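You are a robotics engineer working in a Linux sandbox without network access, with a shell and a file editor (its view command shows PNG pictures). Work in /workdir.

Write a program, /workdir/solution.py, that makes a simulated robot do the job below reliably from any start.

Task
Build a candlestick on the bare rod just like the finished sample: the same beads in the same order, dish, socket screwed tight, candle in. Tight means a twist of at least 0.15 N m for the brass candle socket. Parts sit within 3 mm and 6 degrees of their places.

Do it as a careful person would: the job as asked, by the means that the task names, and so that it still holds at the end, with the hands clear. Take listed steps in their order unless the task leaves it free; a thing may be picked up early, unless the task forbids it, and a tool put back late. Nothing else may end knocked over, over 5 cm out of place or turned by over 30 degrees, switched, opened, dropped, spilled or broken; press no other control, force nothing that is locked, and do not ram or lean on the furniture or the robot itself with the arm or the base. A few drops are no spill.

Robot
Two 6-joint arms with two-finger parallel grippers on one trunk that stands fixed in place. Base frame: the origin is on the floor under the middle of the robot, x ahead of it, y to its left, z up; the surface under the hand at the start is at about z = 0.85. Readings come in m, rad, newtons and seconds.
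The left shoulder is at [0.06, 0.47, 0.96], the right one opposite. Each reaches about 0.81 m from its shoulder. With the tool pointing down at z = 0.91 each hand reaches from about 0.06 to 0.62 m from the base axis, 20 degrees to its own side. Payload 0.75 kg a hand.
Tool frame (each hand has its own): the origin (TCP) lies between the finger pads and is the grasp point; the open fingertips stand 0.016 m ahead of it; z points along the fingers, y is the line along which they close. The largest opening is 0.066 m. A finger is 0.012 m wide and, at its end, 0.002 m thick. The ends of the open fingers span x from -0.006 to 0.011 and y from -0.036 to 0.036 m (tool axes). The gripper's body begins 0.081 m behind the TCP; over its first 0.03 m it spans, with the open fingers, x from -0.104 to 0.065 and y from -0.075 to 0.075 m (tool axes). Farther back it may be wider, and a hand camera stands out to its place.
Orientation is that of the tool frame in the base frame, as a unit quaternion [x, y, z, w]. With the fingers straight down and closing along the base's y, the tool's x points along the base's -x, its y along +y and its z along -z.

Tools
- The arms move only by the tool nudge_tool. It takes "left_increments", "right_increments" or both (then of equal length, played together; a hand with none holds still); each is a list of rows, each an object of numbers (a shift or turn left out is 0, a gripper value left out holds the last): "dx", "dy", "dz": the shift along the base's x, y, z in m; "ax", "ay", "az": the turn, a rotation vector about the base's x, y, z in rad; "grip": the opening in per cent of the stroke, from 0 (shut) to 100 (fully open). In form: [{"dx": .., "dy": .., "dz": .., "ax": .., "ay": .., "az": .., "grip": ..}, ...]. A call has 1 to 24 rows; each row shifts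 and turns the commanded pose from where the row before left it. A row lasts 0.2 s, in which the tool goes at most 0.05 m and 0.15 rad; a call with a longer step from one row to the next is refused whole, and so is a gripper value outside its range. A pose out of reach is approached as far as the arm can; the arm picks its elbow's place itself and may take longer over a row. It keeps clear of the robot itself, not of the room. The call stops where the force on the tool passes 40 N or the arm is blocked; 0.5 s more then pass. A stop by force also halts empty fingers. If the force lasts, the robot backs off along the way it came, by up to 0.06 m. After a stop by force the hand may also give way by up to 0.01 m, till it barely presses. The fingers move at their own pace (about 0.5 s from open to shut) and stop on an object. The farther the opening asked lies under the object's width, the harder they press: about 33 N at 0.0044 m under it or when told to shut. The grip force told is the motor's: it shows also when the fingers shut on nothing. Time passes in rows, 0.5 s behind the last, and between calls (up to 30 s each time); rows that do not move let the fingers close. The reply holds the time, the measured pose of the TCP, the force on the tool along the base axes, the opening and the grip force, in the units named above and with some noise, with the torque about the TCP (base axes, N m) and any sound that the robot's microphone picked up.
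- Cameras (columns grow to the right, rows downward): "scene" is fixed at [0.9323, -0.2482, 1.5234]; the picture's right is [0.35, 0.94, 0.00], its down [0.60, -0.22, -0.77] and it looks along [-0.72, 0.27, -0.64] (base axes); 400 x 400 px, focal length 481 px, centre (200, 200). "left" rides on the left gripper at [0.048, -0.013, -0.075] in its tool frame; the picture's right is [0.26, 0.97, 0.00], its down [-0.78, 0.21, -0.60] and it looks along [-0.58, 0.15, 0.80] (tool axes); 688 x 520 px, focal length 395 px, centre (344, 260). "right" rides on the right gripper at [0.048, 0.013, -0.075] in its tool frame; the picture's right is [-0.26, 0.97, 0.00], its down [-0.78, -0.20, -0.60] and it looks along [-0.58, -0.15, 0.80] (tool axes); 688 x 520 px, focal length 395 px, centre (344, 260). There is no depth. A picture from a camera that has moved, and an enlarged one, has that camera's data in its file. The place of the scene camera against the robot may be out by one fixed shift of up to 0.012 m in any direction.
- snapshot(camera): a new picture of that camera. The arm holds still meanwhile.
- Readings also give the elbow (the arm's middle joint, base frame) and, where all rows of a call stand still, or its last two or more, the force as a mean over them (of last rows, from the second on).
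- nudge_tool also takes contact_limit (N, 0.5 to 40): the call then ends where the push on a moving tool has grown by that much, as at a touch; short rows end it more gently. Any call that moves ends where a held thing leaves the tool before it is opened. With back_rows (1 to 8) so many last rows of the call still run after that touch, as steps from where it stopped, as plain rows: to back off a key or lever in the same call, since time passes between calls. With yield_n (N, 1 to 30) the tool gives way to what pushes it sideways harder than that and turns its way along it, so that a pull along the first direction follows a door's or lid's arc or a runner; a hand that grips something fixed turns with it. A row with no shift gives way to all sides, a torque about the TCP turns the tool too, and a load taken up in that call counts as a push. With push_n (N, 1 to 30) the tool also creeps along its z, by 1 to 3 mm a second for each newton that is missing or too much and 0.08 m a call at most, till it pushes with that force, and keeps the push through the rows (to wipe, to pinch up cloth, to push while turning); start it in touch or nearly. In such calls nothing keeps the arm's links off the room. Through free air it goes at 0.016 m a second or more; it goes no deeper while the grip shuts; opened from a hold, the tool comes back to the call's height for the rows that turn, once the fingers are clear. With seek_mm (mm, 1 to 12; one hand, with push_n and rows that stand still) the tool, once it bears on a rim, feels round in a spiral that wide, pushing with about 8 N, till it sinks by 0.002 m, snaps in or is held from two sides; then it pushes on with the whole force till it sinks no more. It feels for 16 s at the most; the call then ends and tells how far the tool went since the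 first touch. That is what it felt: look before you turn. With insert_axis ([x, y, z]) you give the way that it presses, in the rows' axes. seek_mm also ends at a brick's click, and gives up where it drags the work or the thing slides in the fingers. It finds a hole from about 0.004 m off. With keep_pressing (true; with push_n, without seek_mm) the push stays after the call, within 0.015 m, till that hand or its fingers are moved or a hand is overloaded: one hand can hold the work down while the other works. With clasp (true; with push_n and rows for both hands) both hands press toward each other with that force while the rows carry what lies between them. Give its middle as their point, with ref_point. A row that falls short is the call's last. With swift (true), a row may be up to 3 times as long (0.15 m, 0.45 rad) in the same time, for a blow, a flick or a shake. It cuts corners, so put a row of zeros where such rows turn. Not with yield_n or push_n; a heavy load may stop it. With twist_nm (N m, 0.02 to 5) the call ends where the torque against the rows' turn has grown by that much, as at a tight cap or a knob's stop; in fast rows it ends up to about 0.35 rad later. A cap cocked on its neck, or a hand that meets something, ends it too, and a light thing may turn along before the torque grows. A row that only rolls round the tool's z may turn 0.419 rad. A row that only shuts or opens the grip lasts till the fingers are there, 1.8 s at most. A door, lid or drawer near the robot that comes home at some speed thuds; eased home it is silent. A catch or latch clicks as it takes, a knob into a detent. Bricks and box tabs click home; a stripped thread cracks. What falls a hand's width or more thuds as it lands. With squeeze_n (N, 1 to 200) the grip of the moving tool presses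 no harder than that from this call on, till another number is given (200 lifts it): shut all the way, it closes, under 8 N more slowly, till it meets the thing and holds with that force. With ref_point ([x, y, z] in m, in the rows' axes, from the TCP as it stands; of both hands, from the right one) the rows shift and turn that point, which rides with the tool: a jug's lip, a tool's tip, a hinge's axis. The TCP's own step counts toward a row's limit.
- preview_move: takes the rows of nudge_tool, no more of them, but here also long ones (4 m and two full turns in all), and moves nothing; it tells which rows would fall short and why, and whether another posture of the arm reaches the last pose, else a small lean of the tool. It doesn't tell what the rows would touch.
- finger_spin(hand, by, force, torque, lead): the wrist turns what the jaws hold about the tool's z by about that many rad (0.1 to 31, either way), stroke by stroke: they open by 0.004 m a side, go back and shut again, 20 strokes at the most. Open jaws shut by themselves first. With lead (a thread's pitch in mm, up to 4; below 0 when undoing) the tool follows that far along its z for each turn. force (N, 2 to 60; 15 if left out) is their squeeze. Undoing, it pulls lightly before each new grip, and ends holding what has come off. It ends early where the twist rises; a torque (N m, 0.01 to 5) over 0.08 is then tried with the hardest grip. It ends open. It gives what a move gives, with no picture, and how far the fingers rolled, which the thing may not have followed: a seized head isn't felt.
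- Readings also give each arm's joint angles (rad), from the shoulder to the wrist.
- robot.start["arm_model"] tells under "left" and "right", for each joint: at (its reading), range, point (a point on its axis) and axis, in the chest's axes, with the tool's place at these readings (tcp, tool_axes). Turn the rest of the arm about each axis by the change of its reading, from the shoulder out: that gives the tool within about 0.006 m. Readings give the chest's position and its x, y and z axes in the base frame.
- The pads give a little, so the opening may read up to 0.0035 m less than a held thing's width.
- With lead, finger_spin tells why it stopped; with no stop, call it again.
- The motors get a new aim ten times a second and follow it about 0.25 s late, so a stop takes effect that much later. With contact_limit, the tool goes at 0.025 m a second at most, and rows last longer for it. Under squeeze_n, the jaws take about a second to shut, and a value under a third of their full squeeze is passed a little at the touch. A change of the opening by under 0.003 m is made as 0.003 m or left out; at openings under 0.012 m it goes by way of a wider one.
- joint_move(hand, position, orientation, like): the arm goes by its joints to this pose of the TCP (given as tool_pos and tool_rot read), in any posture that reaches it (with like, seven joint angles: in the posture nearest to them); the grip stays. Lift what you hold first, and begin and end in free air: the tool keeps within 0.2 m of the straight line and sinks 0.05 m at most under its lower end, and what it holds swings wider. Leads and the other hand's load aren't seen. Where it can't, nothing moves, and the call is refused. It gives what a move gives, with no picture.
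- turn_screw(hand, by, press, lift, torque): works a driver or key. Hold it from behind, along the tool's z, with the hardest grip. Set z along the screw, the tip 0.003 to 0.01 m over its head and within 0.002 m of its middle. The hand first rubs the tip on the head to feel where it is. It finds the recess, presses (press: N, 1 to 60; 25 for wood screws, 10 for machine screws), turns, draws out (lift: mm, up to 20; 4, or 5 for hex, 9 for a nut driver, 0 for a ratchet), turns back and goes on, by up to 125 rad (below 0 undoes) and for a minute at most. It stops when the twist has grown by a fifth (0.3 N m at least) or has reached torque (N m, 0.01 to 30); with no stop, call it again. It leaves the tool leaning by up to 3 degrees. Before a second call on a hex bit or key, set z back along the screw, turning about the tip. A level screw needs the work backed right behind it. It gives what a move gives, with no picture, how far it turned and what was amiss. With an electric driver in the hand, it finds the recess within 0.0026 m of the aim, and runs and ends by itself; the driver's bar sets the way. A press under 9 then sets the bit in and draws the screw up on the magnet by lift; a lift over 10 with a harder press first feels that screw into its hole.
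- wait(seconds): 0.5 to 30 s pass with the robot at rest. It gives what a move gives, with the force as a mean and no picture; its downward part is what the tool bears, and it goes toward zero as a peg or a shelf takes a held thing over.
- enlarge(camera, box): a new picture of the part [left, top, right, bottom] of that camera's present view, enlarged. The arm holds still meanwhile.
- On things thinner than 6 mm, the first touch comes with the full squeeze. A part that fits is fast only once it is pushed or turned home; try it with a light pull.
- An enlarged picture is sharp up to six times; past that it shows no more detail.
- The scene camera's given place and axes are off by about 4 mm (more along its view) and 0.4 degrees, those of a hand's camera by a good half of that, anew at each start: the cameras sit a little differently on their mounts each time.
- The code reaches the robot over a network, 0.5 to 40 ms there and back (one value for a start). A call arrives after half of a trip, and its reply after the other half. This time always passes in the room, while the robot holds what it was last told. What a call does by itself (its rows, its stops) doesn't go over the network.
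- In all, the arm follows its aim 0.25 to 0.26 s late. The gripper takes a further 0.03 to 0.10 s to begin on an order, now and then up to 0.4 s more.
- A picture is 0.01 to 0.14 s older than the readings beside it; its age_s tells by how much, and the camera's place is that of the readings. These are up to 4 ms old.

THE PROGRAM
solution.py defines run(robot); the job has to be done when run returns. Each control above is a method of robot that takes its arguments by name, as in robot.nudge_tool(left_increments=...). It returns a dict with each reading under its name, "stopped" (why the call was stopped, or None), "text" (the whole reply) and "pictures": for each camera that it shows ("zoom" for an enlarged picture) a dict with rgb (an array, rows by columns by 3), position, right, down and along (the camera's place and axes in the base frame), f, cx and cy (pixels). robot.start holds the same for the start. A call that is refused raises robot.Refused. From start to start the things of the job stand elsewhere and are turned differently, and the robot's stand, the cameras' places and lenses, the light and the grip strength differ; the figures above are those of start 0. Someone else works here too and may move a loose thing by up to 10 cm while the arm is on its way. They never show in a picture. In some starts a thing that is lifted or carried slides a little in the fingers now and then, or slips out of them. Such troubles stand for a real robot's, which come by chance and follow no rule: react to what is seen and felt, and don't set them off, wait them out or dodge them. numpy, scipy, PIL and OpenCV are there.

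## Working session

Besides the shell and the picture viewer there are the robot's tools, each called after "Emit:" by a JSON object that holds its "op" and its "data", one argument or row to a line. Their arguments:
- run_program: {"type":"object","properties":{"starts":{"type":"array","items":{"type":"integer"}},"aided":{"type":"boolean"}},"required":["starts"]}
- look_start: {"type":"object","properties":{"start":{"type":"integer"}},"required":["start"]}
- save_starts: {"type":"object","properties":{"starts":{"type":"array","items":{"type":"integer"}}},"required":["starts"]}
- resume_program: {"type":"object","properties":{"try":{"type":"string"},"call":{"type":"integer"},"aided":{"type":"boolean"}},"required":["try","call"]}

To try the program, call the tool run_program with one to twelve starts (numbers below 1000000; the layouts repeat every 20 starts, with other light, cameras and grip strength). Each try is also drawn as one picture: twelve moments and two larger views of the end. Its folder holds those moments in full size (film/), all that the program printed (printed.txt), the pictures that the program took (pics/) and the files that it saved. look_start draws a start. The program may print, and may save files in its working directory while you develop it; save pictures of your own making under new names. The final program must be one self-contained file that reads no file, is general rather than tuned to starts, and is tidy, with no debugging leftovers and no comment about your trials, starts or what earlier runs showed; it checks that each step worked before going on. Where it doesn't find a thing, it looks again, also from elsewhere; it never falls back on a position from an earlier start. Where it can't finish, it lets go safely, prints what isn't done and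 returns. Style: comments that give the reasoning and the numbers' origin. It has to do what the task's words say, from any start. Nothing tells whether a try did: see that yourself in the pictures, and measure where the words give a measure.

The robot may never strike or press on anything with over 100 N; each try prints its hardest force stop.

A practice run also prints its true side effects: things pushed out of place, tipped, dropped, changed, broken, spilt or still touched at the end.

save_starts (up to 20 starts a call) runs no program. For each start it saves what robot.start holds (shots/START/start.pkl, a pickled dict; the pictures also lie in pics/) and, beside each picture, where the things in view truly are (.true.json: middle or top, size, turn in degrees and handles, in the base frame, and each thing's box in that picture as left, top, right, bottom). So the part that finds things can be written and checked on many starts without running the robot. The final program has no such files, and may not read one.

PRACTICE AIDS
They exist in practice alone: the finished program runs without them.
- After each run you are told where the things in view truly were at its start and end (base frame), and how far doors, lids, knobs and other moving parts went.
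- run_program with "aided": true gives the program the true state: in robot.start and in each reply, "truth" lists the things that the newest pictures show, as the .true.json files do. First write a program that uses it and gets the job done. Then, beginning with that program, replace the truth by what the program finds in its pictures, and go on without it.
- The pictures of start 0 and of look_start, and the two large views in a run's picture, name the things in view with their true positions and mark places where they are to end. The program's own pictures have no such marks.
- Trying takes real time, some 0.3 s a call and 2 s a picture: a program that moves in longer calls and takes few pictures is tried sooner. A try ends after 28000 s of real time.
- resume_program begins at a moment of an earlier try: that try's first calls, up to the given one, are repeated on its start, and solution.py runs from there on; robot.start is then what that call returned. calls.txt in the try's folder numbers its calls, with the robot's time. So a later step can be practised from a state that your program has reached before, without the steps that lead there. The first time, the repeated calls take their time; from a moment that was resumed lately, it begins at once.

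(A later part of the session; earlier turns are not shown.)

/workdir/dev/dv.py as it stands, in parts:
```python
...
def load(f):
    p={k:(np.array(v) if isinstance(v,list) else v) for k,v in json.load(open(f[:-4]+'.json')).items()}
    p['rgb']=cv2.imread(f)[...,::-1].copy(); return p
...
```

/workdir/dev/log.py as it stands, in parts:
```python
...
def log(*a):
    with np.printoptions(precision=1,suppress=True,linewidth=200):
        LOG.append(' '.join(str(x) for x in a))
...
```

```bash
cd /workdir; cat src/p5_room.py
```

```text
# ----------------------------------------------------------------------------------------
# The room: what stands where, and the calibration of arms and cameras against it.
# ----------------------------------------------------------------------------------------

# The heights of the rod and the sample are measured in pictures, like the parts' sizes.
FOOT_TOP = TABLE + SHAPES["foot"].height
ROD_TOP = TABLE + 0.1778
ROD_RADIUS = 0.003
STACK_TOP = TABLE + 0.164       # the beads fill the rod up to here; the rest is for dish and socket
SAMPLE_TOP = TABLE + 0.262
# The socket drops 4 mm on to the rod before its thread takes; six turns of 1 mm seat it.
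SOCKET_LOOSE, SOCKET_HOME = ROD_TOP - 0.004, ROD_TOP - 0.010
CANDLE_DEPTH = 0.018            # the sample's candle stands this deep in its socket
LOOSE = BEADS + ("candle", "socket", "dish")


class Overview:
    """The fixed camera."""

    # Its errors as described: the shift against the robot (m), and the turn (rad).
    SPREAD = np.array([0.008] * 3 + [0.006] * 3)

    def __init__(self, robot):
        self.robot, self.picture = robot, robot.start["pictures"]["scene"]
        self.white = white_of(self.picture["rgb"])
        self.read = np.array(self.picture["position"]), picture_axes(self.picture)
        self.errors, self.calibrated = np.zeros(6), False

    def camera_pose(self, t, R, errors=None):
        errors = self.errors if errors is None else errors
        return t + errors[:3], turn(errors[3:]) @ R

    def look(self):
        return View(self.robot.snapshot(camera="scene")["pictures"]["scene"], self, self.read)

    def look_at(self, points):
        box = box_around(self.picture, *self.camera_pose(*self.read), points)
        return View(self.robot.enlarge(camera="scene", box=box)["pictures"]["zoom"], self, self.read)


class Thing:
    """Something that rests on the table, as last seen."""

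    def __init__(self, kind, centre, axis=UP):
        self.kind, self.shape, self.centre, self.axis = kind, SHAPES[kind], np.array(centre), axis
        # Before it is measured: it rests on the table, but the candle may stand in its block.
        self.guess = np.r_[centre[:2], self.shape.rest(axis)]
        self.doubt = [0.1, 0.1, 0.005 if kind == "candle" else 0.0001]
        self.unsure = False     # it may have fallen over, and has been seen only from afar
        self.tried = []         # the ways in which a hand has set out to take it

    def upright(self):
        return self.axis is UP

    def points(self):
        return circles(self.shape.profile, self.centre, self.axis, 16).reshape(-1, 3)

    def cylinder(self):
        points = self.points()
        radius = np.linalg.norm(points[:, :2] - self.centre[:2], axis=1).max()
        return (*self.centre[:2], radius, points[:, 2].max())


def column(x, y, radius, top, bottom=TABLE):
    """The corners of an upright cylinder."""
    return circles([(radius, bottom), (radius, top)], np.array([x, y, 0]), UP, 16).reshape(-1, 3)


def in_work_area(centres):
    """Where a hand could get at a thing: the described reach, and 0.1 m more for a tilted hand."""
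    x, y = centres[..., 0], centres[..., 1]
    return (x > 0.15) & (x < 0.72) & (np.abs(y) < 0.62)


def near(centre, radius):
    return lambda centres: np.linalg.norm(centres[..., :2] - centre[:2], axis=-1) < radius


def toppled_axes(shape):
    """Ways in which a part may lie after a fall, 30 degrees apart. Flat parts drop on a face."""
    leans = [np.pi / 2] if shape.height > shape.radius else []
    leans += [1.1, 0.65] if shape is BALL else [0.9] if shape is SHAPES["socket"] else []     # 0.9: on its cone
    return [np.r_[np.sin(lean) * np.cos(a), np.sin(lean) * np.sin(a), np.cos(lean)]
            for lean in leans for a in np.arange(12) * np.pi / 6]


def search(view, kind, allowed, count=3, axis=UP):
    """Fits of a part at the likeliest places, each with a merit from 0 to 1, the best first.

    With a calibrated camera the part has to rest on the table, which tests its size.
    """
    fits, shape = [], SHAPES[kind]
    lean = 0.004 if axis is UP else 0.25 if shape is BALL else (0.01, 0.01, 0.25)
    raised = kind == "candle" and axis is UP        # it may stand in its block
    if view.camera.calibrated:
        doubts = (0.02, 0.02, 0.005 if raised else 0.0015), lean, 0.003 if axis is UP else 0.006
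    else:
        doubts = 0.02, 0.04, 0.006
    for centre, _ in candidates(view, kind, allowed, count, axis):
        fit = fit_part(view, kind, centre, axis, *doubts)
        if axis is UP and 0.3 < fit.support < 0.85:     # its outline may have caught on a rim beside the true one
            around = circles([(0.005, 0)], fit.centre, UP, 6)[0]
            others = [fit_part(view, kind, centre, axis, *doubts) for centre in around]
            fit = max([fit] + [other for other in others if other.support > 0.85], key=lambda fit: fit.support)
        inside, outside, _ = np.ravel(match(view, kind, fit.centre[None], fit.axis))
        colour = np.clip(1.5 * inside - 0.6 * outside * (kind not in GREY), 0, 1)
        fit.merit = fit.support * min(1, fit.seen / 0.5) * colour
        if shape is BALL:               # its outline hardly tells which way up it is
            fit.merit *= 0.75 + 0.25 * fit.hole
        # Its direction is known far better than its distance, which the table's height gives.
        if not (view.camera.calibrated and raised):
            fit.centre = view.t + (fit.centre - view.t) * (centre[2] - view.t[2]) / (fit.centre[2] - view.t[2])
        if axis is UP:
            fit.axis = UP
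        fits.append(fit)
    return sorted(fits, key=lambda fit: -fit.merit)


def along_axis(view, image, places, heights, offsets):
    """An image's values over places on the table (places x heights), averaged over offsets to the side."""
    places = np.atleast_2d(places) * [1, 1, 0]
    side = np.cross(UP, unit((view.t - places) * [1, 1, 0]))
    return np.mean([pick(image, view.project((places + offset * side)[:, None] + heights[:, None] * UP))
                    for offset in offsets], axis=0)


def rod_likeness(view, kind, places, heights, beside):
    """How much each place looks like having a thin brass rod over it."""
    left, middle, right = (along_axis(view, view.like(kind), places, heights, (d - 0.001, d, d + 0.001))
                           for d in (-beside, 0, beside))
    return np.clip(middle - np.maximum(left, right), 0, 1).mean(axis=1)


def fit_rod(view, xy, bottom):
    """Fits the rod's bare part, from a height up; the fit's centre is the tip."""
    length = (ROD_TOP - bottom) / MM
    shape = Shape([(3, 0), (3, length - 1.2), (1.9, length)])
    tip = np.r_[xy[:2], ROD_TOP]
    shifts = np.arange(-0.008, 0.008, 0.0003)
    places = tip + shifts[:, None] * unit(np.cross(UP, tip - view.t))
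    likeness = rod_likeness(view, "rod", places, np.linspace(bottom, ROD_TOP, 20), 0.0045)
    tip = places[np.argmax(np.convolve(likeness, np.ones(7), "same") * np.exp(-(shifts / 0.012) ** 2) - np.abs(shifts))]

    def edges_at(centre, axis, reach):
        points, normals, sorts = model_edges(view, shape, centre - shape.height / 2 * axis, axis, inner=False)
        real = (centre - points) @ axis < shape.height - 0.0005     # its lower end is no edge
        return points[real], normals[real], sorts[real]

    return fit_edges(view, "rod", edges_at, tip, UP, [0.0015] * 3 + [0.006] * 3, 0.0022 * view.f / view.depth(tip))


def likely_feet(view, level, allowed):
    """Places where a grey disc lies under beads that reach up to `level`, and a bare rod above."""
    places = grid(np.arange(0.15, 0.72, 0.004), np.arange(-0.62, 0.62, 0.004), [(TABLE + FOOT_TOP) / 2])
    places = places[allowed(places)]
    heights = np.linspace(FOOT_TOP + 0.005, ROD_TOP - 0.02, 14)
    beaded, bare = heights[heights < level], heights[heights > level + 0.01]
    coloured = np.max([view.like(kind) for kind in BEADS if kind != "black"], axis=0)
    scores = np.zeros(len(places))
    for i in np.array_split(np.arange(len(places)), 4):
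        if len(beaded):
            scores[i] += along_axis(view, coloured, places[i], beaded, (-0.012, 0, 0.012)).sum(axis=1)
        if len(bare):
            scores[i] += rod_likeness(view, "far rod", places[i], bare, 0.009) * len(bare)
    best = np.argsort(-scores)[:1500]
    inside, _, contrast = match(view, "foot", places[best], blur=3)
    return peaks(places[best], scores[best] / len(heights) * inside * contrast, 0.03, 0.03, 3)


def read_beads(view, foot):
    """The beads on a candlestick from the bottom up, or None where they don't add up.

    Each colour is sought along the axis as the camera sees it. There is one loose bead of
    each colour, so the colours that show most clearly are taken till the rod is full.
    """
    slope = (view.t[2] - TABLE - 0.1) / flat(view.t - foot)
    # Seen from above, a bead's front covers the axis lower down than the bead sits.
    heights = np.arange(FOOT_TOP - 0.012 * slope, STACK_TOP - 0.028 * slope, 0.0005)
    found = []
    for kind in BEADS:
        like = along_axis(view, view.like(kind), foot, heights, (-0.008, -0.004, 0.004, 0.008))[0]
        like = np.convolve(like, np.ones(13) / 13, "same")          # over 6 mm, half the thinnest bead
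        found.append((like.max(), heights[like > 0.9 * like.max()].mean() if like.max() else 0, kind))
    order, level = [], FOOT_TOP
    for clearness, height, kind in sorted(found, reverse=True):
        if clearness > 0.2 and level < STACK_TOP - 0.004:
            order.append((height, kind))
            level += SHAPES[kind].height
    return [kind for _, kind in sorted(order)] if abs(level - STACK_TOP) < 0.004 else None


class Sighting:
    """The direction in which a camera saw a thing's middle."""

    def __init__(self, view, thing, fit):
        self.camera, self.read, self.thing = view.camera, view.read, thing
        local = (fit.centre - view.t) @ view.R
        self.bearing = local[:2] / local[2]
        # An outline gives its middle to a third of a pixel, and its model is good to 0.15 mm.
        self.doubt = np.hypot(0.3 / view.f, 0.00015 / local[2]) / (fit.support * fit.seen)


def calibrate(cameras, sightings):
    """Finds the errors of arms and cameras, and the things' places, that suit all sightings.

    Gauss-Newton steps, in which sightings that miss count ever less: they are mistakes, or
    the thing has been moved.
    """
    things = list(dict.fromkeys(s.thing for s in sightings))
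    first = np.cumsum([0] + [len(camera.errors) for camera in cameras])
    spread = np.concatenate([camera.SPREAD for camera in cameras] + [thing.doubt for thing in things])
    for width in (100, 25, 8, 3, 2, 2):
        known = np.concatenate([camera.errors for camera in cameras] + [thing.centre - thing.guess for thing in things])
        normal, pull = np.diag(spread ** -2.0), -known / spread ** 2
        for camera, column in zip(cameras, first):
            own = [s for s in sightings if s.camera is camera]
            if not own:
                continue
            read = [np.array(part) for part in zip(*(s.read for s in own))]
            centres, bearings, doubts = map(np.array, zip(*((s.thing.centre, s.bearing, [s.doubt]) for s in own)))

            def misses(change, shift):
                t, R = camera.camera_pose(*read, camera.errors + change)
                local = np.einsum("ni,nij->nj", centres + shift - t, R)
                return (local[:, :2] / local[:, 2:] - bearings) / doubts

            miss, slopes = misses(0, 0), np.zeros((len(own), 2, len(spread)))
            for i, change in enumerate(np.eye(len(camera.errors)) * 1e-5):
                slopes[:, :, column + i] = (misses(change, 0) - miss) / 1e-5
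            places = first[-1] + 3 * np.array([things.index(s.thing) for s in own])
            for i, shift in enumerate(np.eye(3) * 1e-5):
                slopes[np.arange(len(own)), :, places + i] = (misses(0, shift) - miss) / 1e-5
            weighted = slopes / (1 + np.sum(miss ** 2, axis=1) / width ** 2)[:, None, None]
            normal += weighted.reshape(-1, len(spread)).T @ slopes.reshape(-1, len(spread))
            pull -= weighted.reshape(-1, len(spread)).T @ miss.ravel()
            if width == 2: log_misses(camera, own, miss)  #DEV
        step = np.linalg.solve(normal, pull)
        for camera, change in zip(cameras, np.split(step, first[1:])):
            camera.errors = camera.errors + change
        for thing, shift in zip(things, step[first[-1]:].reshape(-1, 3)):
            thing.centre = thing.centre + shift


class Room:
    """What is known of the table, kept up to date from every picture."""

    def __init__(self, robot):
        self.arms = left, right = [Arm(robot, name) for name in HANDS]
        left.other, right.other = right, left
        self.scene = Overview(robot)
        self.things = {}        # the loose parts on the table and the block, by kind
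        self.cups = []
        self.missed = []        # what a hand came for and didn't find
        self.foot = self.sample = None
        self.built = []         # the kinds on the rod, from the bottom up
        self.socket_level = SOCKET_LOOSE    # the height of the socket's bottom on the rod
        self.steadier = None    # the arm that holds the foot down
        self.ground = None      # the outline of the places at which things were found
        self.sightings = []

    # --- what stands in the way

    def level(self):
        """The height on which the next bead comes to rest."""
        return FOOT_TOP + sum(SHAPES[kind].height for kind in self.built if kind in BEADS)

    def seat(self, kind):
        """Where the middle of the next part comes to rest."""
        bottom = {"socket": self.socket_level, "candle": self.top()[2] - CANDLE_DEPTH}.get(kind, self.level())
        return np.r_[self.foot.centre[:2], bottom + SHAPES[kind].height / 2]

    def top(self):
        """Where the next part goes on: the rod's tip, or the socket's mouth."""
        height = self.socket_level + SHAPES["socket"].height if "socket" in self.built else ROD_TOP
        return np.r_[self.foot.centre[:2], height]

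    def fit_top(self, view, guess):
        if "socket" in self.built:
            half = SHAPES["socket"].height / 2 * UP
            fit = fit_part(view, "socket", guess - half, UP, (0.004, 0.004, 0.002), 0.006, 0.005)
            fit.centre = fit.centre + half
            return fit
        return fit_rod(view, guess, max(ROD_TOP - 0.04, self.level() + 0.005))

    def candlestick(self):
        """The work so far, as cylinders."""
        if self.foot is None:
            return []
        x, y = self.foot.centre[:2]
        parts = [self.foot.cylinder(), (x, y, ROD_RADIUS, ROD_TOP), (x, y, 0.025, self.level())]
        tops = {"dish": self.level() + 0.009, "socket": ROD_TOP + 0.032, "candle": SAMPLE_TOP}
        return parts + [(x, y, SHAPES[kind].radius, top) for kind, top in tops.items() if kind in self.built]

    def the_sample(self):
        if self.sample is None:
            return []
        x, y = self.sample.centre[:2]
        return [self.sample.cylinder(), (x, y, 0.028, ROD_TOP), (x, y, 0.014, SAMPLE_TOP)]

    def obstacles(self, without=None):
        others = [thing.cylinder() for thing in [*self.things.values(), *self.cups] if thing is not without]
        others += self.the_sample() + (skyline(self.steadier) if self.steadier else [])
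        return others + ([] if without is self.foot else self.candlestick())

    def hide_arms(self, view):
        for arm in self.arms:
            for body in arm.bodies():
                view.block(body, view.f * (0.0015 if arm.calibrated else 0.006))
        view.keep()
        return view

    def hide_known(self, view, kind, centre=None):
        """Leaves free only what can be this kind: what other things show is theirs.

        Where the part's place is known, things behind it can't hide it.
        """
        view.clear()
        bodies = [thing.points() for thing in [*self.things.values(), *self.cups] if thing.kind != kind]
        bodies += [column(*cylinder) for cylinder in self.the_sample() + self.candlestick()]
        for body in bodies:
            if centre is None or flat(body.mean(axis=0) - view.t) < flat(centre - view.t):
                view.block(body)
        return view

    # --- finding things

    def overview(self):
        return self.hide_arms(self.scene.look())

    def close_up(self, view, centre, radius, height):
        """The fixed camera's view enlarged about a place; a hand's view is near enough as it is."""
        if view.camera is not self.scene:
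            view.clear()
            return view
        around = column(*centre[:2], radius + 0.022, centre[2] + 0.55 * height, centre[2] - 0.55 * height)
        return self.hide_arms(self.scene.look_at(around))

    def find_foot(self, view, level, other=None, area=in_work_area, least=0.5):
        """The foot whose beads reach up to `level`, leaving out the other foot, or None.

        A foot in plain view has a merit of over 0.5; clutter has up to 0.35.
        """
        def allowed(places):
            return area(places) & (True if other is None else ~near(other.centre, 0.09)(places))

        view.clear()
        for centre, _ in likely_feet(view, level, allowed):
            close = self.close_up(view, centre, 0.057, SHAPES["foot"].height)
            close.block(column(*centre[:2], 0.02 if level > FOOT_TOP else ROD_RADIUS, ROD_TOP, FOOT_TOP))
            fits = search(close, "foot", near(centre, 0.035), 2)
            if fits: log("  find foot", fits[0].centre * 1e3, "merit %.2f" % fits[0].merit)  #DEV
            if fits and fits[0].merit > least:
                return Thing("foot", fits[0].centre)
        return None

    def find_part(self, view, kind, fallen=False):
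        """Tries the likeliest places of a view in close-ups; tells whether the part is found."""
        def allowed(places):        # where a hand has twice found nothing, the fixed camera is misled
            errors = sum(near(thing.centre, 0.03)(places) for thing in self.missed if thing.kind == kind)
            return in_work_area(places) & ((errors < 2) | (view.camera is not self.scene))

        self.things.pop(kind, None)
        shape, best, least = SHAPES[kind], None, 0.35 if view.camera is self.scene else 0.5
        axes = toppled_axes(shape) if fallen else []
        self.hide_known(view, kind)
        places = [place for axis in [UP] + axes[:6] for place in candidates(view, kind, allowed, 3, axis)]
        for centre, _ in places and peaks(*map(np.array, zip(*places)), 1.5 * shape.radius, 0, 3):
            close = self.close_up(view, centre, 0.05 if axes else 1.1 * shape.radius, shape.height)
            self.hide_known(close, kind, centre)
            for axis in [UP] + axes:
                for fit in search(close, kind, near(centre, 0.05 if axes else 0.02), 1, axis):
                    log("  find", kind, fit.centre * 1e3, fit.axis * 100, "merit %.2f" % fit.merit)  #DEV
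                    # Among so many toppled poses some suit by chance, so they have to suit better.
                    merit = fit.merit if axis is UP else 1.5 * fit.merit - 0.55
                    if merit > least and allowed(fit.centre):
                        best, least = (close, fit), merit
                if axis is UP and least > 0.85:
                    break
            if least > 0.8:
                break
        if best:
            self.record(kind, *best)
            self.things[kind].unsure = bool(axes) and view.camera is self.scene
        return bool(best)

    def find_cups(self, view):
        self.cups = []
        self.hide_known(view, "cup")
        for _ in range(6):
            for centre, score in candidates(view, "cup", lambda centres: centres[:, 0] > 0.3, 1):
                if score > 0.3:
                    self.cups.append(Thing("cup", centre))
                    view.block(self.cups[-1].points(), 2)

    def record(self, kind, view, fit):
        """Notes a sighting. A thing has been moved if it lies 3 mm and half a degree off that line of sight."""
        thing = self.things.get(kind)
        if thing and view.camera.calibrated:
            way = thing.centre - view.t
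            if np.linalg.norm(np.cross(way, unit(fit.centre - view.t))) > 0.003 + 0.009 * np.linalg.norm(way):
                thing = None
        if thing is None:
            thing = self.things[kind] = Thing(kind, fit.centre, fit.axis)
        if not thing.upright():
            thing.centre, thing.axis = fit.centre, fit.axis
        elif fit.support > 0.6 and fit.seen > 0.55:
            self.sightings.append(Sighting(view, thing, fit))

    def survey(self):
        """Finds whatever isn't yet measured well, the things with the plainest colours first."""
        view, measured = self.overview(), {sighting.thing for sighting in self.sightings}
        self.find_cups(view)
        for kind in LOOSE:
            if self.things.get(kind) not in measured:
                self.find_part(view, kind)
        for centre, _ in candidates(self.hide_known(view, "block"), "block", in_work_area, 1):
            self.things["block"] = Thing("block", centre)
        found = [*self.things.values(), self.foot, self.sample]
        self.ground = cv2.convexHull(np.float32([thing.centre[:2] for thing in found]))

    def follow_foot(self, view, foot, level, other):
        """A candlestick's foot: the same, unless the view shows that it has been moved."""
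        view.clear()
        view.block(column(*foot.centre[:2], 0.025, ROD_TOP, FOOT_TOP))
        fit = fit_part(view, "foot", foot.centre, UP, (0.004, 0.004, 0.001), 0.002, 0.006)
        if fit.support < 0.85 or flat(fit.centre - foot.centre) > 0.002: log("  stands seen %.2f sup %.2f" % (fit.seen, fit.support), (fit.centre - foot.centre) * 1e3)  #DEV
        if fit.seen < 0.3 or (fit.support > 0.75 and flat(fit.centre - foot.centre) < 0.003):
            return foot
        # It goes 0.1 m at most, and there a hand may hide part of it.
        found = self.find_foot(view, level, other, near(foot.centre, 0.13), least=0.3)
        return found if found and flat(found.centre - foot.centre) > 0.003 else foot

    def check(self):
        """Finds anew what has left its place; returns how far the farthest thing has gone."""
        view, before = self.overview(), (self.sample, self.foot)
        self.sample = self.follow_foot(view, self.sample, STACK_TOP, self.foot)
        self.foot = self.follow_foot(view, self.foot, self.level(), self.sample)
        moves = [flat(now.centre - then.centre) for now, then in zip((self.sample, self.foot), before)]
        for kind, thing in list(self.things.items()):
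            if kind in LOOSE:
                self.hide_known(view, kind, thing.centre)
                fit = fit_part(view, kind, thing.centre, thing.axis, 0.001, 0.002, 0.005)
                inside = match(view, kind, thing.centre[None], thing.axis)[0][0]
                if inside < 0.35 and fit.seen > 0.3: log("  check", kind, "seen %.2f sup %.2f inside %.2f" % (fit.seen, fit.support, inside), (fit.centre - thing.centre) * 1e3)  #DEV
                if fit.seen > 0.6 and inside < 0.35:
                    found = self.find_part(view, kind, fallen=not thing.upright())
                    moves.append(flat(self.things[kind].centre - thing.centre) if found else np.inf)
        return max(moves)

    def shows_seated(self, view, kind):
        """Whether a view shows this part in its place on the candlestick."""
        shape, seat = SHAPES[kind], self.seat(kind)
        view = self.close_up(view, seat, shape.radius, shape.height)
        fit = fit_part(view, kind, seat, UP, 0.003, 0.02, 0.004)
        inside, miss = match(view, kind, fit.centre[None], fit.axis)[0][0], fit.centre - seat
        log("   seated sup %.2f seen %.2f inside %.2f" % (fit.support, fit.seen, inside), miss * 1e3, "lean %.3f" % angle(fit.axis, UP))  #DEV
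        return fit.seen > 0.5 and fit.support > 0.5 and inside > 0.35 and abs(miss[2]) < 0.003 and flat(miss) < 0.006

    # --- looking with the hands

    def observe(self, view, kinds):
        """Looks for known things in a hand's view, and improves the calibration by them.

        An arm that isn't calibrated yet may see them 60 mm off their places.
        """
        fits, rough = {}, not view.camera.calibrated
        for kind in kinds:
            thing = self.things.get(kind)
            if thing and view.shows(thing.centre, -60 * rough):
                if not rough:
                    self.hide_known(view, kind, thing.centre)
                for fit in search(view, kind, near(thing.centre, 0.06 if rough else 0.015), 1, thing.axis):
                    if fit.merit > 0.55:
                        self.record(kind, view, fit)
                        fits[kind] = fit
        calibrate([*self.arms, self.scene], self.sightings)
        for arm in self.arms:
            arm.set_read(*arm.read)
        return fits
```

```bash
cd /workdir; cat src/p2_vision.py
```

```text
# ----------------------------------------------------------------------------------------
# Seeing: colour tells what a thing is, its outline fitted to the edges tells where it is.
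# ----------------------------------------------------------------------------------------

def white_of(rgb):
    """The table's colour in a picture: the brightest fifth of its unsaturated pixels."""
    rgb = rgb.astype(np.float32)
    low, high = rgb.min(2), rgb.max(2)
    plain = (high - low < 0.2 * high) & (high < 253)
    return np.median(rgb[plain & (low >= np.percentile(low[plain], 80))], axis=0)


def within(x, low, high, soft):
    """1 inside a range, falling to 0 over `soft` across each of its ends."""
    return np.clip(np.minimum(x - low, high - x) / soft + 0.5, 0, 1)


def pick(image, pixels):
    """An image's values at fractional pixels (an array of n x m x 2)."""
    pixels = np.asarray(pixels, np.float32)
    return cv2.remap(image, pixels[..., 0], pixels[..., 1], cv2.INTER_LINEAR,
                     borderMode=cv2.BORDER_CONSTANT, borderValue=0)


class View:
    """A picture with its camera; R has the picture's right, down and along as columns."""

    def __init__(self, picture, camera, read):
        self.camera, self.read = camera, read
        self.t, self.R = camera.camera_pose(*read)
        self.f, self.centre = picture["f"], np.array([picture["cx"], picture["cy"]]) - 0.5
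        # The colour cast stays, but each picture has its own exposure. Only a picture that is
        # nearly all table is dimmed, and by under a third, so a darker "white" isn't the table.
        balanced = picture["rgb"] / camera.white
        level = max(0.7, np.percentile(balanced[::3, ::3].min(axis=2), 90))
        self.rgb = cv2.GaussianBlur((balanced / level).astype(np.float32), (0, 0), 0.7)
        self.size = np.array(self.rgb.shape[1::-1])
        self.hsv = cv2.cvtColor(self.rgb, cv2.COLOR_RGB2HSV)
        # Edges are sought in brightness and two colour differences. Colour weighs more,
        # since shadows make edges in brightness alone.
        self.tone = cv2.transform(self.rgb, np.float32([[.33, .33, .33], [1.3, -1.3, 0], [0, 1.3, -1.3]]))
        self.free = np.ones(self.rgb.shape[:2], np.float32)     # 0 where the view is blocked
        self.likeness = {}
        self.keep()

    def keep(self):
        """What is marked as blocked so far stays so."""
        self.kept = self.free.copy()

    def clear(self):
        self.free[:] = self.kept

    def project(self, points):
        local = (np.asarray(points) - self.t) @ self.R
        return self.centre + self.f * local[..., :2] / np.maximum(local[..., 2:], 0.003)

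    def depth(self, point):
        return (point - self.t) @ self.R[:, 2]

    def shows(self, point, margin=0.0):
        u = self.project(point)
        return self.depth(point) > 0.02 and bool(np.all((u > margin) & (u < self.size - margin)))

    def block(self, points, margin=0):
        """Marks the convex body spanned by these points as standing in the way."""
        if self.depth(points).min() < 0.005:
            return
        hull = cv2.convexHull(np.clip(self.project(points), -9000, 9000).astype(np.int32))
        cv2.fillConvexPoly(self.free, hull, 0)
        if margin:
            cv2.polylines(self.free, [hull], True, 0, int(2 * margin) + 1)

    def like(self, kind):
        """How well each pixel's colour suits a kind of thing, from 0 to 1."""
        if kind not in self.likeness:
            hue, sat, val = COLOURS[kind]
            h, s, v = cv2.split(self.hsv)
            p = within(s, sat[0] or -1, sat[1] + (sat[1] == 1), 0.02 + 0.15 * sat[0])
            p *= within(v, *val, 0.08)
            if hue:
                off = (h - np.mean(hue) + 180) % 360 - 180
                p *= within(np.abs(off), -99, np.ptp(hue) / 2, 2 + 0.1 * np.ptp(hue))
            self.likeness[kind] = p.astype(np.float32)
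        return self.likeness[kind]


def circles(profile, centre, axis, count=72):
    """Points on the circles (radius, height) around an axis: circles x count x 3."""
    e, g = across(axis)
    a = np.linspace(0, 2 * np.pi, count, endpoint=False)[:, None]
    profile = np.asarray(profile)
    return centre + profile[:, 1, None, None] * axis + profile[:, 0, None, None] * (np.cos(a) * e + np.sin(a) * g)


def border(view, points, count):
    """Evenly spaced points on the outline of a convex body, and its normals in the picture."""
    u = view.project(points)
    order = cv2.convexHull(u.astype(np.float32), returnPoints=False)[:, 0]
    order = np.r_[order, order[0]]
    sides = np.diff(u[order], axis=0)
    length = np.r_[0, np.cumsum(np.linalg.norm(sides, axis=1))]
    at = (np.arange(count) + 0.5) / count * length[-1]
    i = np.searchsorted(length, at) - 1
    part = ((at - length[i]) / (length[i + 1] - length[i]))[:, None]
    return points[order[i]] * (1 - part) + points[order[i + 1]] * part, unit(sides[i][:, ::-1] * [1, -1])


OUTLINE, HOLE, CREASE = 0, 1, 2


def model_edges(view, shape, centre, axis, inner):
    """Where a shape should show edges: points in space, normals in the picture, sorts."""
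    parts = [border(view, circles(shape.profile, centre, axis).reshape(-1, 3), 110) + (OUTLINE,)]
    for r, z, face, hole in shape.rings if inner else ():
        ring, eye = circles([(r, z)], centre, axis)[0], unit(view.t - centre - z * axis)
        points, normals = border(view, ring, 24 if r < 0.005 else 48)
        if face == 0:                   # on the side: its nearer part shows
            shown = unit(points - centre - z * axis) @ unit(eye - axis * (eye @ axis)) > 0.3
            parts.append((points[shown], normals[shown], CREASE))
        elif face * eye @ axis > 0.15:  # seen from under 9 degrees, a circle is too flat to be told
            parts.append((points, normals, HOLE if hole else CREASE))
    return (np.vstack([p[0] for p in parts]), np.vstack([p[1] for p in parts]),
            np.concatenate([np.full(len(p[0]), p[2]) for p in parts]))


def find_edges(view, kind, pixels, normals, sorts, reach):
    """For each model point: the offset to the best edge along its normal, and its merit."""
    step = max(0.7, reach / 16)
    n = int(np.ceil(reach / step)) + 5
    t = np.arange(-n, n + 1) * step
    line = pixels[:, None] + t[:, None] * normals[:, None]
    side = normals[:, None, ::-1] * [1.2, -1.2] * step
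    tone = (pick(view.tone, line - side) + pick(view.tone, line) + pick(view.tone, line + side)) / 3
    slope = np.gradient(tone, axis=1)
    rise = np.linalg.norm(slope, axis=2) / (0.25 + np.minimum(tone[..., 0], 0.6))
    colour, free = pick(view.like(kind), line), pick(view.free, line)
    k = np.arange(5, 2 * n - 4)
    inside = (colour[:, k - 3] + colour[:, k - 4] + colour[:, k - 5]) / 3
    outside = (colour[:, k + 3] + colour[:, k + 4] + colour[:, k + 5]) / 3
    brighter = slope[:, k, 0] > 0
    anyhow = 0.5 if kind == "dish" else 0.15        # lit from the table, the dish's wall loses its faint colour
    outline = (anyhow + (1 - anyhow) * inside) * (np.where(brighter, 1, 0.3) if kind in GREY else 1 - 0.75 * outside)
    if kind == "socket":                # at a glancing angle brass mirrors whatever is near
        outline = np.maximum(outline, 0.7)
    hole = brighter * within(tone[:, k - 3, 0], -1, 0.3, 0.25)
    suits = np.select([sorts[:, None] == OUTLINE, sorts[:, None] == HOLE], [outline, hole], 0.6)
    peak = (rise[:, k] >= rise[:, k - 1]) & (rise[:, k] > rise[:, k + 1])
    clear = np.minimum(free[:, k - 3], free[:, k + 3]) > 0.99
    merit = rise[:, k] ** 2 / (rise[:, k] ** 2 + 0.03 ** 2) * rise[:, k] ** 0.25 * 1.5 * suits * peak * clear
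    best = np.argmax(merit * np.exp(-1.5 * (t[k] / reach) ** 2), axis=1)
    rows = np.arange(len(best))
    a, b, c = (rise[rows, k[best] + d] for d in (-1, 0, 1))
    offset = t[k[best]] + step * np.clip(0.5 * (a - c) / np.minimum(a - 2 * b + c, -1e-9), -0.5, 0.5)
    return offset, np.minimum(merit[rows, best], 1), clear[:, len(k) // 2]


def edge_slopes(view, points, normals, pivot):
    """How far each edge moves along its normal (px) as the body shifts and turns."""
    local = (points - view.t) @ view.R
    pull = np.c_[normals, -np.sum(normals * local[:, :2], 1) / local[:, 2]] * view.f / local[:, 2:]
    pull = pull @ view.R.T
    return np.c_[pull, np.cross(points - pivot, pull)]


class Fit:
    """A thing's pose as fitted in one view, and how well the picture bears it out."""

    def __init__(self, centre, axis, doubt, support, seen, hole):
        self.centre, self.axis = centre, axis
        self.doubt = doubt                  # the covariance of its shift and turn, 6 x 6
        self.support = support              # share of the visible outline that has its edge
        self.seen = seen                    # share of the outline that isn't hidden
        self.hole = hole                    # share of the hole's rim that has its edge (1 if hidden)


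def fit_edges(view, kind, edges_at, centre, axis, spread, reach):
    """Moves a model till its edges lie on the picture's, in ever narrower searches.

    `spread` is how far the first guess may be off (3 shifts, 3 turns), `reach` the first
    search's width in pixels.
    """
    prior = np.diag(1 / np.asarray(spread, float) ** 2)
    moved = np.zeros(6)
    reaches = [r for r in reach * 0.6 ** np.arange(12) if r > 3.5]
    for reach in reaches[:1] + reaches + [3.5, 3, 3]:
        points, normals, sorts = edges_at(centre, axis, reach)
        offset, merit, seen = find_edges(view, kind, view.project(points), normals, sorts, reach)
        slopes = edge_slopes(view, points, normals, centre)
        change = np.zeros(6)
        for width in np.array([1, 0.5, 0.3, 0.22, 0.22]) * reach:
            # Neighbouring points err together, so each counts as good to 2 px at best.
            weight = merit / (1 + ((offset - slopes @ change) / width) ** 2) ** 2 / max(2, reach / 3) ** 2
            information = slopes.T @ (slopes * weight[:, None])
            change = np.linalg.solve(information + prior, slopes.T @ (weight * offset) - prior @ moved)
        moved += change
        centre, axis = centre + change[:3], turn(change[3:]) @ axis
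    hit = (np.abs(offset - slopes @ change) < 1.6) & (merit > 0.04)
    outline, hole = seen & (sorts == OUTLINE), seen & (sorts == HOLE)
    # What the edges can't tell: the model's size is good to 0.7 %, its shape to 0.1 mm and 5 mrad.
    doubt = np.linalg.inv(information + prior) + np.diag([1e-4 ** 2] * 3 + [0.005 ** 2] * 3)
    doubt[:3, :3] += 0.007 ** 2 * np.outer(centre - view.t, centre - view.t)
    return Fit(centre, axis, doubt, np.sum(hit & outline) / max(outline.sum(), 8),
               outline.sum() / np.sum(sorts == OUTLINE), 1 - np.sum(~hit & hole) / max(hole.sum(), 8))


def fit_part(view, kind, centre, axis=UP, shift=0.01, lean=0.002, reach=0.006):
    """Fits a part near a guessed pose; `shift`, `lean` and `reach` tell how far off that may be."""
    shape = SHAPES[kind]
    scale = view.f / max(view.depth(centre), 0.03)

    def edges_at(c, a, width):
        return model_edges(view, shape, c, a, inner=width < 0.004 * scale or width < 4)

    spread = np.r_[np.broadcast_to(shift, 3), np.broadcast_to(lean, 3)]
    return fit_edges(view, kind, edges_at, centre, axis, spread, reach * scale)


def match(view, kind, centres, axis=UP, blur=2):
    """How a part suits at each place: its colour inside the outline and just outside, and the
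    share of the outline that lies on a contrast within `blur` pixels."""
    shape = SHAPES[kind]
    rays = unit(centres - view.t)
    e = unit(np.cross(rays, axis + [1e-6, 0, 0]))
    a = np.linspace(0, 2 * np.pi, 24, endpoint=False)[:, None]
    ways = np.cos(a) * e[:, None] + np.sin(a) * np.cross(rays, e)[:, None]
    along = ways @ axis
    sideways = ways - along[..., None] * axis
    # The body's farthest point in each of these directions lies on its outline. On a straight
    # side that is an end of it, so the side's middle is taken where it is nearly as far.
    extent = np.linalg.norm(sideways, axis=2)[..., None] * shape.profile[:, 0] + along[..., None] * shape.profile[:, 1]
    farthest = extent > extent.max(axis=2, keepdims=True) - 0.0001
    r, z = (farthest @ shape.profile / farthest.sum(axis=2, keepdims=True)).transpose(2, 0, 1)
    edge = r[..., None] * unit(sideways) + z[..., None] * axis

    def mean(values, u):
        """Over the points that aren't hidden; more than half hidden counts against it."""
        free = pick(view.free, u)
        return (values * free).sum(axis=1) / np.maximum(free.sum(axis=1), 0.5 * free.shape[1])

    inner, outer, rim = (view.project(centres[:, None] + offsets)
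                         for offsets in (np.hstack([0.8 * edge, 0.45 * edge]), edge + 0.005 * ways, edge))
    tone, step = cv2.blur(view.tone, (blur | 1, blur | 1)), 0.8 * blur * unit(outer - rim)
    rise = pick(tone, rim + step) - pick(tone, rim - step)
    size = np.sum(rise ** 2, axis=2) * (rise[..., 0] > 0 if kind in GREY else 1)
    like = view.like(kind)
    return mean(pick(like, inner), inner), mean(pick(like, outer), outer), mean(size / (size + 0.01), rim)


def candidates(view, kind, allowed, count=3, axis=UP):
    """The places on the table that look most like this part, with their scores."""
    shape = SHAPES[kind]
    stride = int(np.clip(view.f / (view.t[2] - TABLE) * 0.0012, 1, 6))
    coloured = cv2.blur(view.like(kind) * view.free, (4 * stride + 1,) * 2) + (kind == "foot")
    rows, columns = np.nonzero(coloured[::stride, ::stride] > 0.15)
    rays = np.c_[(np.c_[columns, rows] * stride - view.centre) / view.f, np.ones(len(rows))] @ view.R.T
    rays = rays[rays[:, 2] < -0.1]
    centres = view.t + rays * ((shape.rest(axis) - view.t[2]) / rays[:, 2:])
    centres = centres[allowed(centres)]
    centres = centres[::len(centres) // 20000 + 1]
    if not len(centres):
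        return []
    inside, outside, contrast = match(view, kind, centres, axis, max(2, stride))
    # A grey thing's shadow has its colour, so there the outline has to tell.
    colour = np.minimum(1, 2 * inside) if kind in GREY else np.clip(inside - 0.7 * outside, 0, 1)
    return peaks(centres, colour * contrast ** (2 if kind in GREY else 0.5), 1.5 * shape.radius, 0.1, count)


def peaks(places, scores, apart, least, count):
    """The best places that lie some way apart, with their scores."""
    found, scores = [], scores.copy()
    while len(found) < count and scores.max() > least:
        best = np.argmax(scores)
        found.append((places[best], float(scores[best])))
        scores[np.linalg.norm(places - places[best], axis=1) < apart] = 0
    return found


def fuse(values, doubts):
    """The mean of some measurements, each weighted by the inverse of its covariance."""
    weights = np.linalg.inv(doubts)
    return np.linalg.solve(weights.sum(axis=0), np.einsum("nij,nj->i", weights, values))
```

```bash
cd /workdir; cat dev/calls.py; python3 dev/calls.py 038_start57 508 552 foot | cut -c1-260; grep -n "" runs/038_start57/printed.txt | sed -n '/socket/,$p' | cut -c1-200 | head -120
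```

```text
import pickle,numpy as np,sys
from scipy.spatial.transform import Rotation as Ro
np.set_printoptions(precision=0,suppress=True,linewidth=200)
L=pickle.load(open('/workdir/runs/%s/log.pkl'%sys.argv[1],'rb'))['log']
for r in L[int(sys.argv[2])-1:int(sys.argv[3])]:
    h=[k[:-11] for k in r['args'] if k.endswith('_increments')]
    t=[(x['name'].split()[-1],x['centre'],x['tilt']) for x in r.get('truth') or [] if any(n in x['name'] for n in sys.argv[4:]) and 'centre' in x]
    s=''
    if h:
        h=h[0]; R=Ro.from_quat(r[h+'_tool_rot']).as_matrix(); yaw=np.arctan2(-R[0,1],R[1,1])
        s='%s %2d %s yaw %.2f tilt %.2f w %.0f F %s'%(h[0],len(r['args'][h+'_increments']),np.array(r[h+'_tool_pos'])*1e3,yaw,np.arctan2(R[:2,2]@[np.cos(yaw),np.sin(yaw)],-R[2,2]),r[h+'_gripper_width']*1e3,np.array(r[h+'_ft_force']))
    print(r['n'],r['call'][:5],s,(r.get('stopped') or '')[:60],*t)
508 nudge r  5 [ 362.   99. 1032.] yaw 1.58 tilt 1.14 w 27 F [0. 2. 1.]  ('foot', [0.376, 0.095, 0.939], 0)
509 snaps   ('foot', [0.376, 0.095, 0.939], 0)
510 nudge r  4 [ 362.   99. 1032.] yaw 1.58 tilt 1.14 w 27 F [0. 0. 8.]  ('foot', [0.376, 0.095, 0.939], 0)
511 nudge r  4 [ 360.  103. 1039.] yaw 1.18 tilt 1.18 w 27 F [4. 2. 0.]  ('foot', [0.376, 0.095, 0.939], 0)
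512 wait   ('foot', [0.376, 0.095, 0.939], 0)
513 snaps   ('foot', [0.376, 0.095, 0.939], 0)
514 nudge r  4 [ 360.  103. 1039.] yaw 1.19 tilt 1.19 w 27 F [ 0. -3.  1.]  ('foot', [0.376, 0.095, 0.939], 0)
515 nudge r  1 [ 360.  102. 1038.] yaw 1.18 tilt 1.18 w 48 F [-1. -3.  1.]  ('foot', [0.376, 0.095, 0.939], 0)
516 nudge r  5 [ 339.   59. 1039.] yaw 1.19 tilt 1.17 w 48 F [ 3.  6. -3.]  ('foot', [0.376, 0.095, 0.939], 0)
517 wait   ('foot', [0.376, 0.095, 0.939], 0)
518 snaps   ('foot', [0.376, 0.095, 0.939], 0)
519 nudge r 24 [ 335.   60. 1049.] yaw 1.19 tilt 1.18 w 48 F [ 2.  3. -2.]  ('foot', [0.376, 0.095, 0.939], 0)
520 nudge r  1 [ 335.   60. 1049.] yaw 1.19 tilt 1.18 w 51 F [ 0.  2. -2.]  ('foot', [0.376, 0.095, 0.939], 0)
521 snaps   ('foot', [0.376, 0.095, 0.939], 0)
522 nudge r 24 [ 334.   61. 1052.] yaw 1.19 tilt 1.19 w 51 F [ 0.  1. -1.]  ('foot', [0.376, 0.095, 0.939], 0)
523 nudge r  6 [ 312.   63. 1060.] yaw 1.24 tilt 1.28 w 51 F [ 2.  6. -1.]  ('foot', [0.376, 0.095, 0.939], 0)
524 nudge r 24 [284.  47. 999.] yaw 1.37 tilt 1.16 w 51 F [-0.  0.  1.]  ('foot', [0.376, 0.095, 0.939], 0)
525 nudge r 24 [261.  26. 924.] yaw 1.52 tilt 1.00 w 51 F [-0.  2.  2.]  ('foot', [0.376, 0.095, 0.939], 0)
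526 nudge r  9 [253.  16. 896.] yaw 1.58 tilt 0.93 w 51 F [0. 1. 3.]  ('foot', [0.376, 0.095, 0.939], 0)
527 nudge r 24 [280.  65. 869.] yaw 1.40 tilt 0.92 w 51 F [-1. -3.  2.]  ('foot', [0.376, 0.095, 0.939], 0)
528 nudge r  4 [284.  72. 864.] yaw 1.37 tilt 0.91 w 51 F [-1. -5.  3.]  ('foot', [0.376, 0.095, 0.939], 0)
529 nudge r 15 [290.  90. 886.] yaw 1.33 tilt 0.88 w 51 F [ 0.  0. -2.]  ('foot', [0.376, 0.095, 0.939], 0)
530 nudge r 10 [276.  68. 864.] yaw 1.43 tilt 0.66 w 51 F [1. 2. 1.]  ('foot', [0.376, 0.095, 0.939], 0)
531 nudge r 18 [278.  59. 865.] yaw 1.41 tilt 0.42 w 51 F [-3. -2.  4.]  ('foot', [0.376, 0.095, 0.939], 0)
532 wait   ('foot', [0.376, 0.095, 0.939], 0)
533 nudge r  1 [273.  60. 865.] yaw 1.42 tilt 0.41 w 65 F [-5. -5.  7.]  ('foot', [0.376, 0.095, 0.939], 0)
534 nudge r  6 [262.  42. 894.] yaw 1.48 tilt 0.42 w 66 F [ 2.  7. -0.]  ('foot', [0.376, 0.095, 0.939], 0)
535 snaps   ('foot', [0.376, 0.095, 0.939], 0)
536 wait   ('foot', [0.376, 0.095, 0.939], 0)
537 snaps   ('foot', [0.376, 0.095, 0.939], 0)
538 snaps   ('foot', [0.376, 0.095, 0.939], 0)
539 enlar   ('foot', [0.376, 0.095, 0.939], 0)
540 nudge r 14 [264. -15. 859.] yaw 1.21 tilt -0.01 w 66 F [-1.  1.  6.] stopped in row 10 (right hand): the force on the tool passed ('foot', [0.376, 0.095, 0.939], 0)
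541 wait   ('foot', [0.376, 0.095, 0.939], 0)
542 nudge r  1 [264. -15. 859.] yaw 1.21 tilt -0.01 w 66 F [-1.  2.  6.]  ('foot', [0.376, 0.095, 0.939], 0)
543 nudge r  6 [265. -17. 901.] yaw 1.21 tilt -0.01 w 66 F [-0. -1. -3.]  ('foot', [0.376, 0.095, 0.939], 0)
544 snaps   ('foot', [0.376, 0.095, 0.939], 0)
545 wait   ('foot', [0.376, 0.095, 0.939], 0)
546 snaps   ('foot', [0.376, 0.095, 0.939], 0)
547 snaps   ('foot', [0.376, 0.095, 0.939], 0)
548 enlar   ('foot', [0.376, 0.095, 0.939], 0)
549 nudge r 24 [ 288.   68. 1040.] yaw 0.54 tilt 1.02 w 66 F [0. 1. 2.]  ('foot', [0.376, 0.095, 0.939], 0)
550 nudge r  7 [284.  70. 927.] yaw 0.56 tilt 1.02 w 66 F [0. 1. 2.]  ('foot', [0.376, 0.095, 0.939], 0)
551 nudge r  1 [284.  69. 925.] yaw 0.57 tilt 1.02 w 51 F [-0. -0.  2.]  ('foot', [0.376, 0.095, 0.939], 0)
552 snaps   ('foot', [0.376, 0.095, 0.939], 0)
14:The socket is in place.
15:The candle is in place.
16:The socket is tight: at least 0.165 N m.
```

```bash
cd /workdir; cat dev/e16.py; cat > /tmp/a.py <<'E'
import pickle,numpy as np
np.set_printoptions(precision=3,suppress=True,linewidth=200)
L=pickle.load(open('/workdir/runs/038_start57/log.pkl','rb'))['log']
for n in (500,505,508,511,515,516,519,522,523):
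    r=L[n-1]
    print(n,r['call'],np.array(r['right_joint angles']), [k for k in r if 'reach' in k])
    for k in r:
        if 'reach' in k: print('    ',k,':',r[k])
    if n in (519,522):
        rows=r['args']['right_increments']
        print(np.array([[x.get(k,0) for k in ('dx','dy','dz','ax','ay','az')] for x in rows])[:12])
        print(r.get('text','')[:900])
S=pickle.load(open('/workdir/runs/038_start57/log.pkl','rb'))
print(S.keys())
E
python3 /tmp/a.py; ls runs/038_start57; ls shots | head -50
```

```text
_run=run
def run(robot):
    import traceback,time
    robot=Rec(robot); t0=time.time()
    try: _run(robot)
    except Exception: log(traceback.format_exc()); print('EXC')
    finally:
        log('real %.0f s cpu %.0f'%(time.time()-t0,time.process_time()))
        robot.save(); open('log.txt','w').write('\n'.join(LOG))
500 nudge_tool [ 0.906  0.457  0.     1.349  1.237  0.614 -1.546] []
calls.txt
film
film.png
log.pkl
log.txt
pics
printed.txt
solution.py
0
1
10
100
100818
1009
11
12
13
14
15
16
17
18
19
2
20010
200919
201
3
30111
302
311000
322101
333202
344303
355404
366505
377606
388707
399808
4
40
40212
403
41
410909
42
43
44
45
46
47
48
49
5
50
50313
504
51Traceback (most recent call last):
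  File "/tmp/a.py", line 6, in <module>
    print(n,r['call'],np.array(r['right_joint angles']), [k for k in r if 'reach' in k])
                               ~^^^^^^^^^^^^^^^^^^^^^^
KeyError: 'right_joint angles'
```

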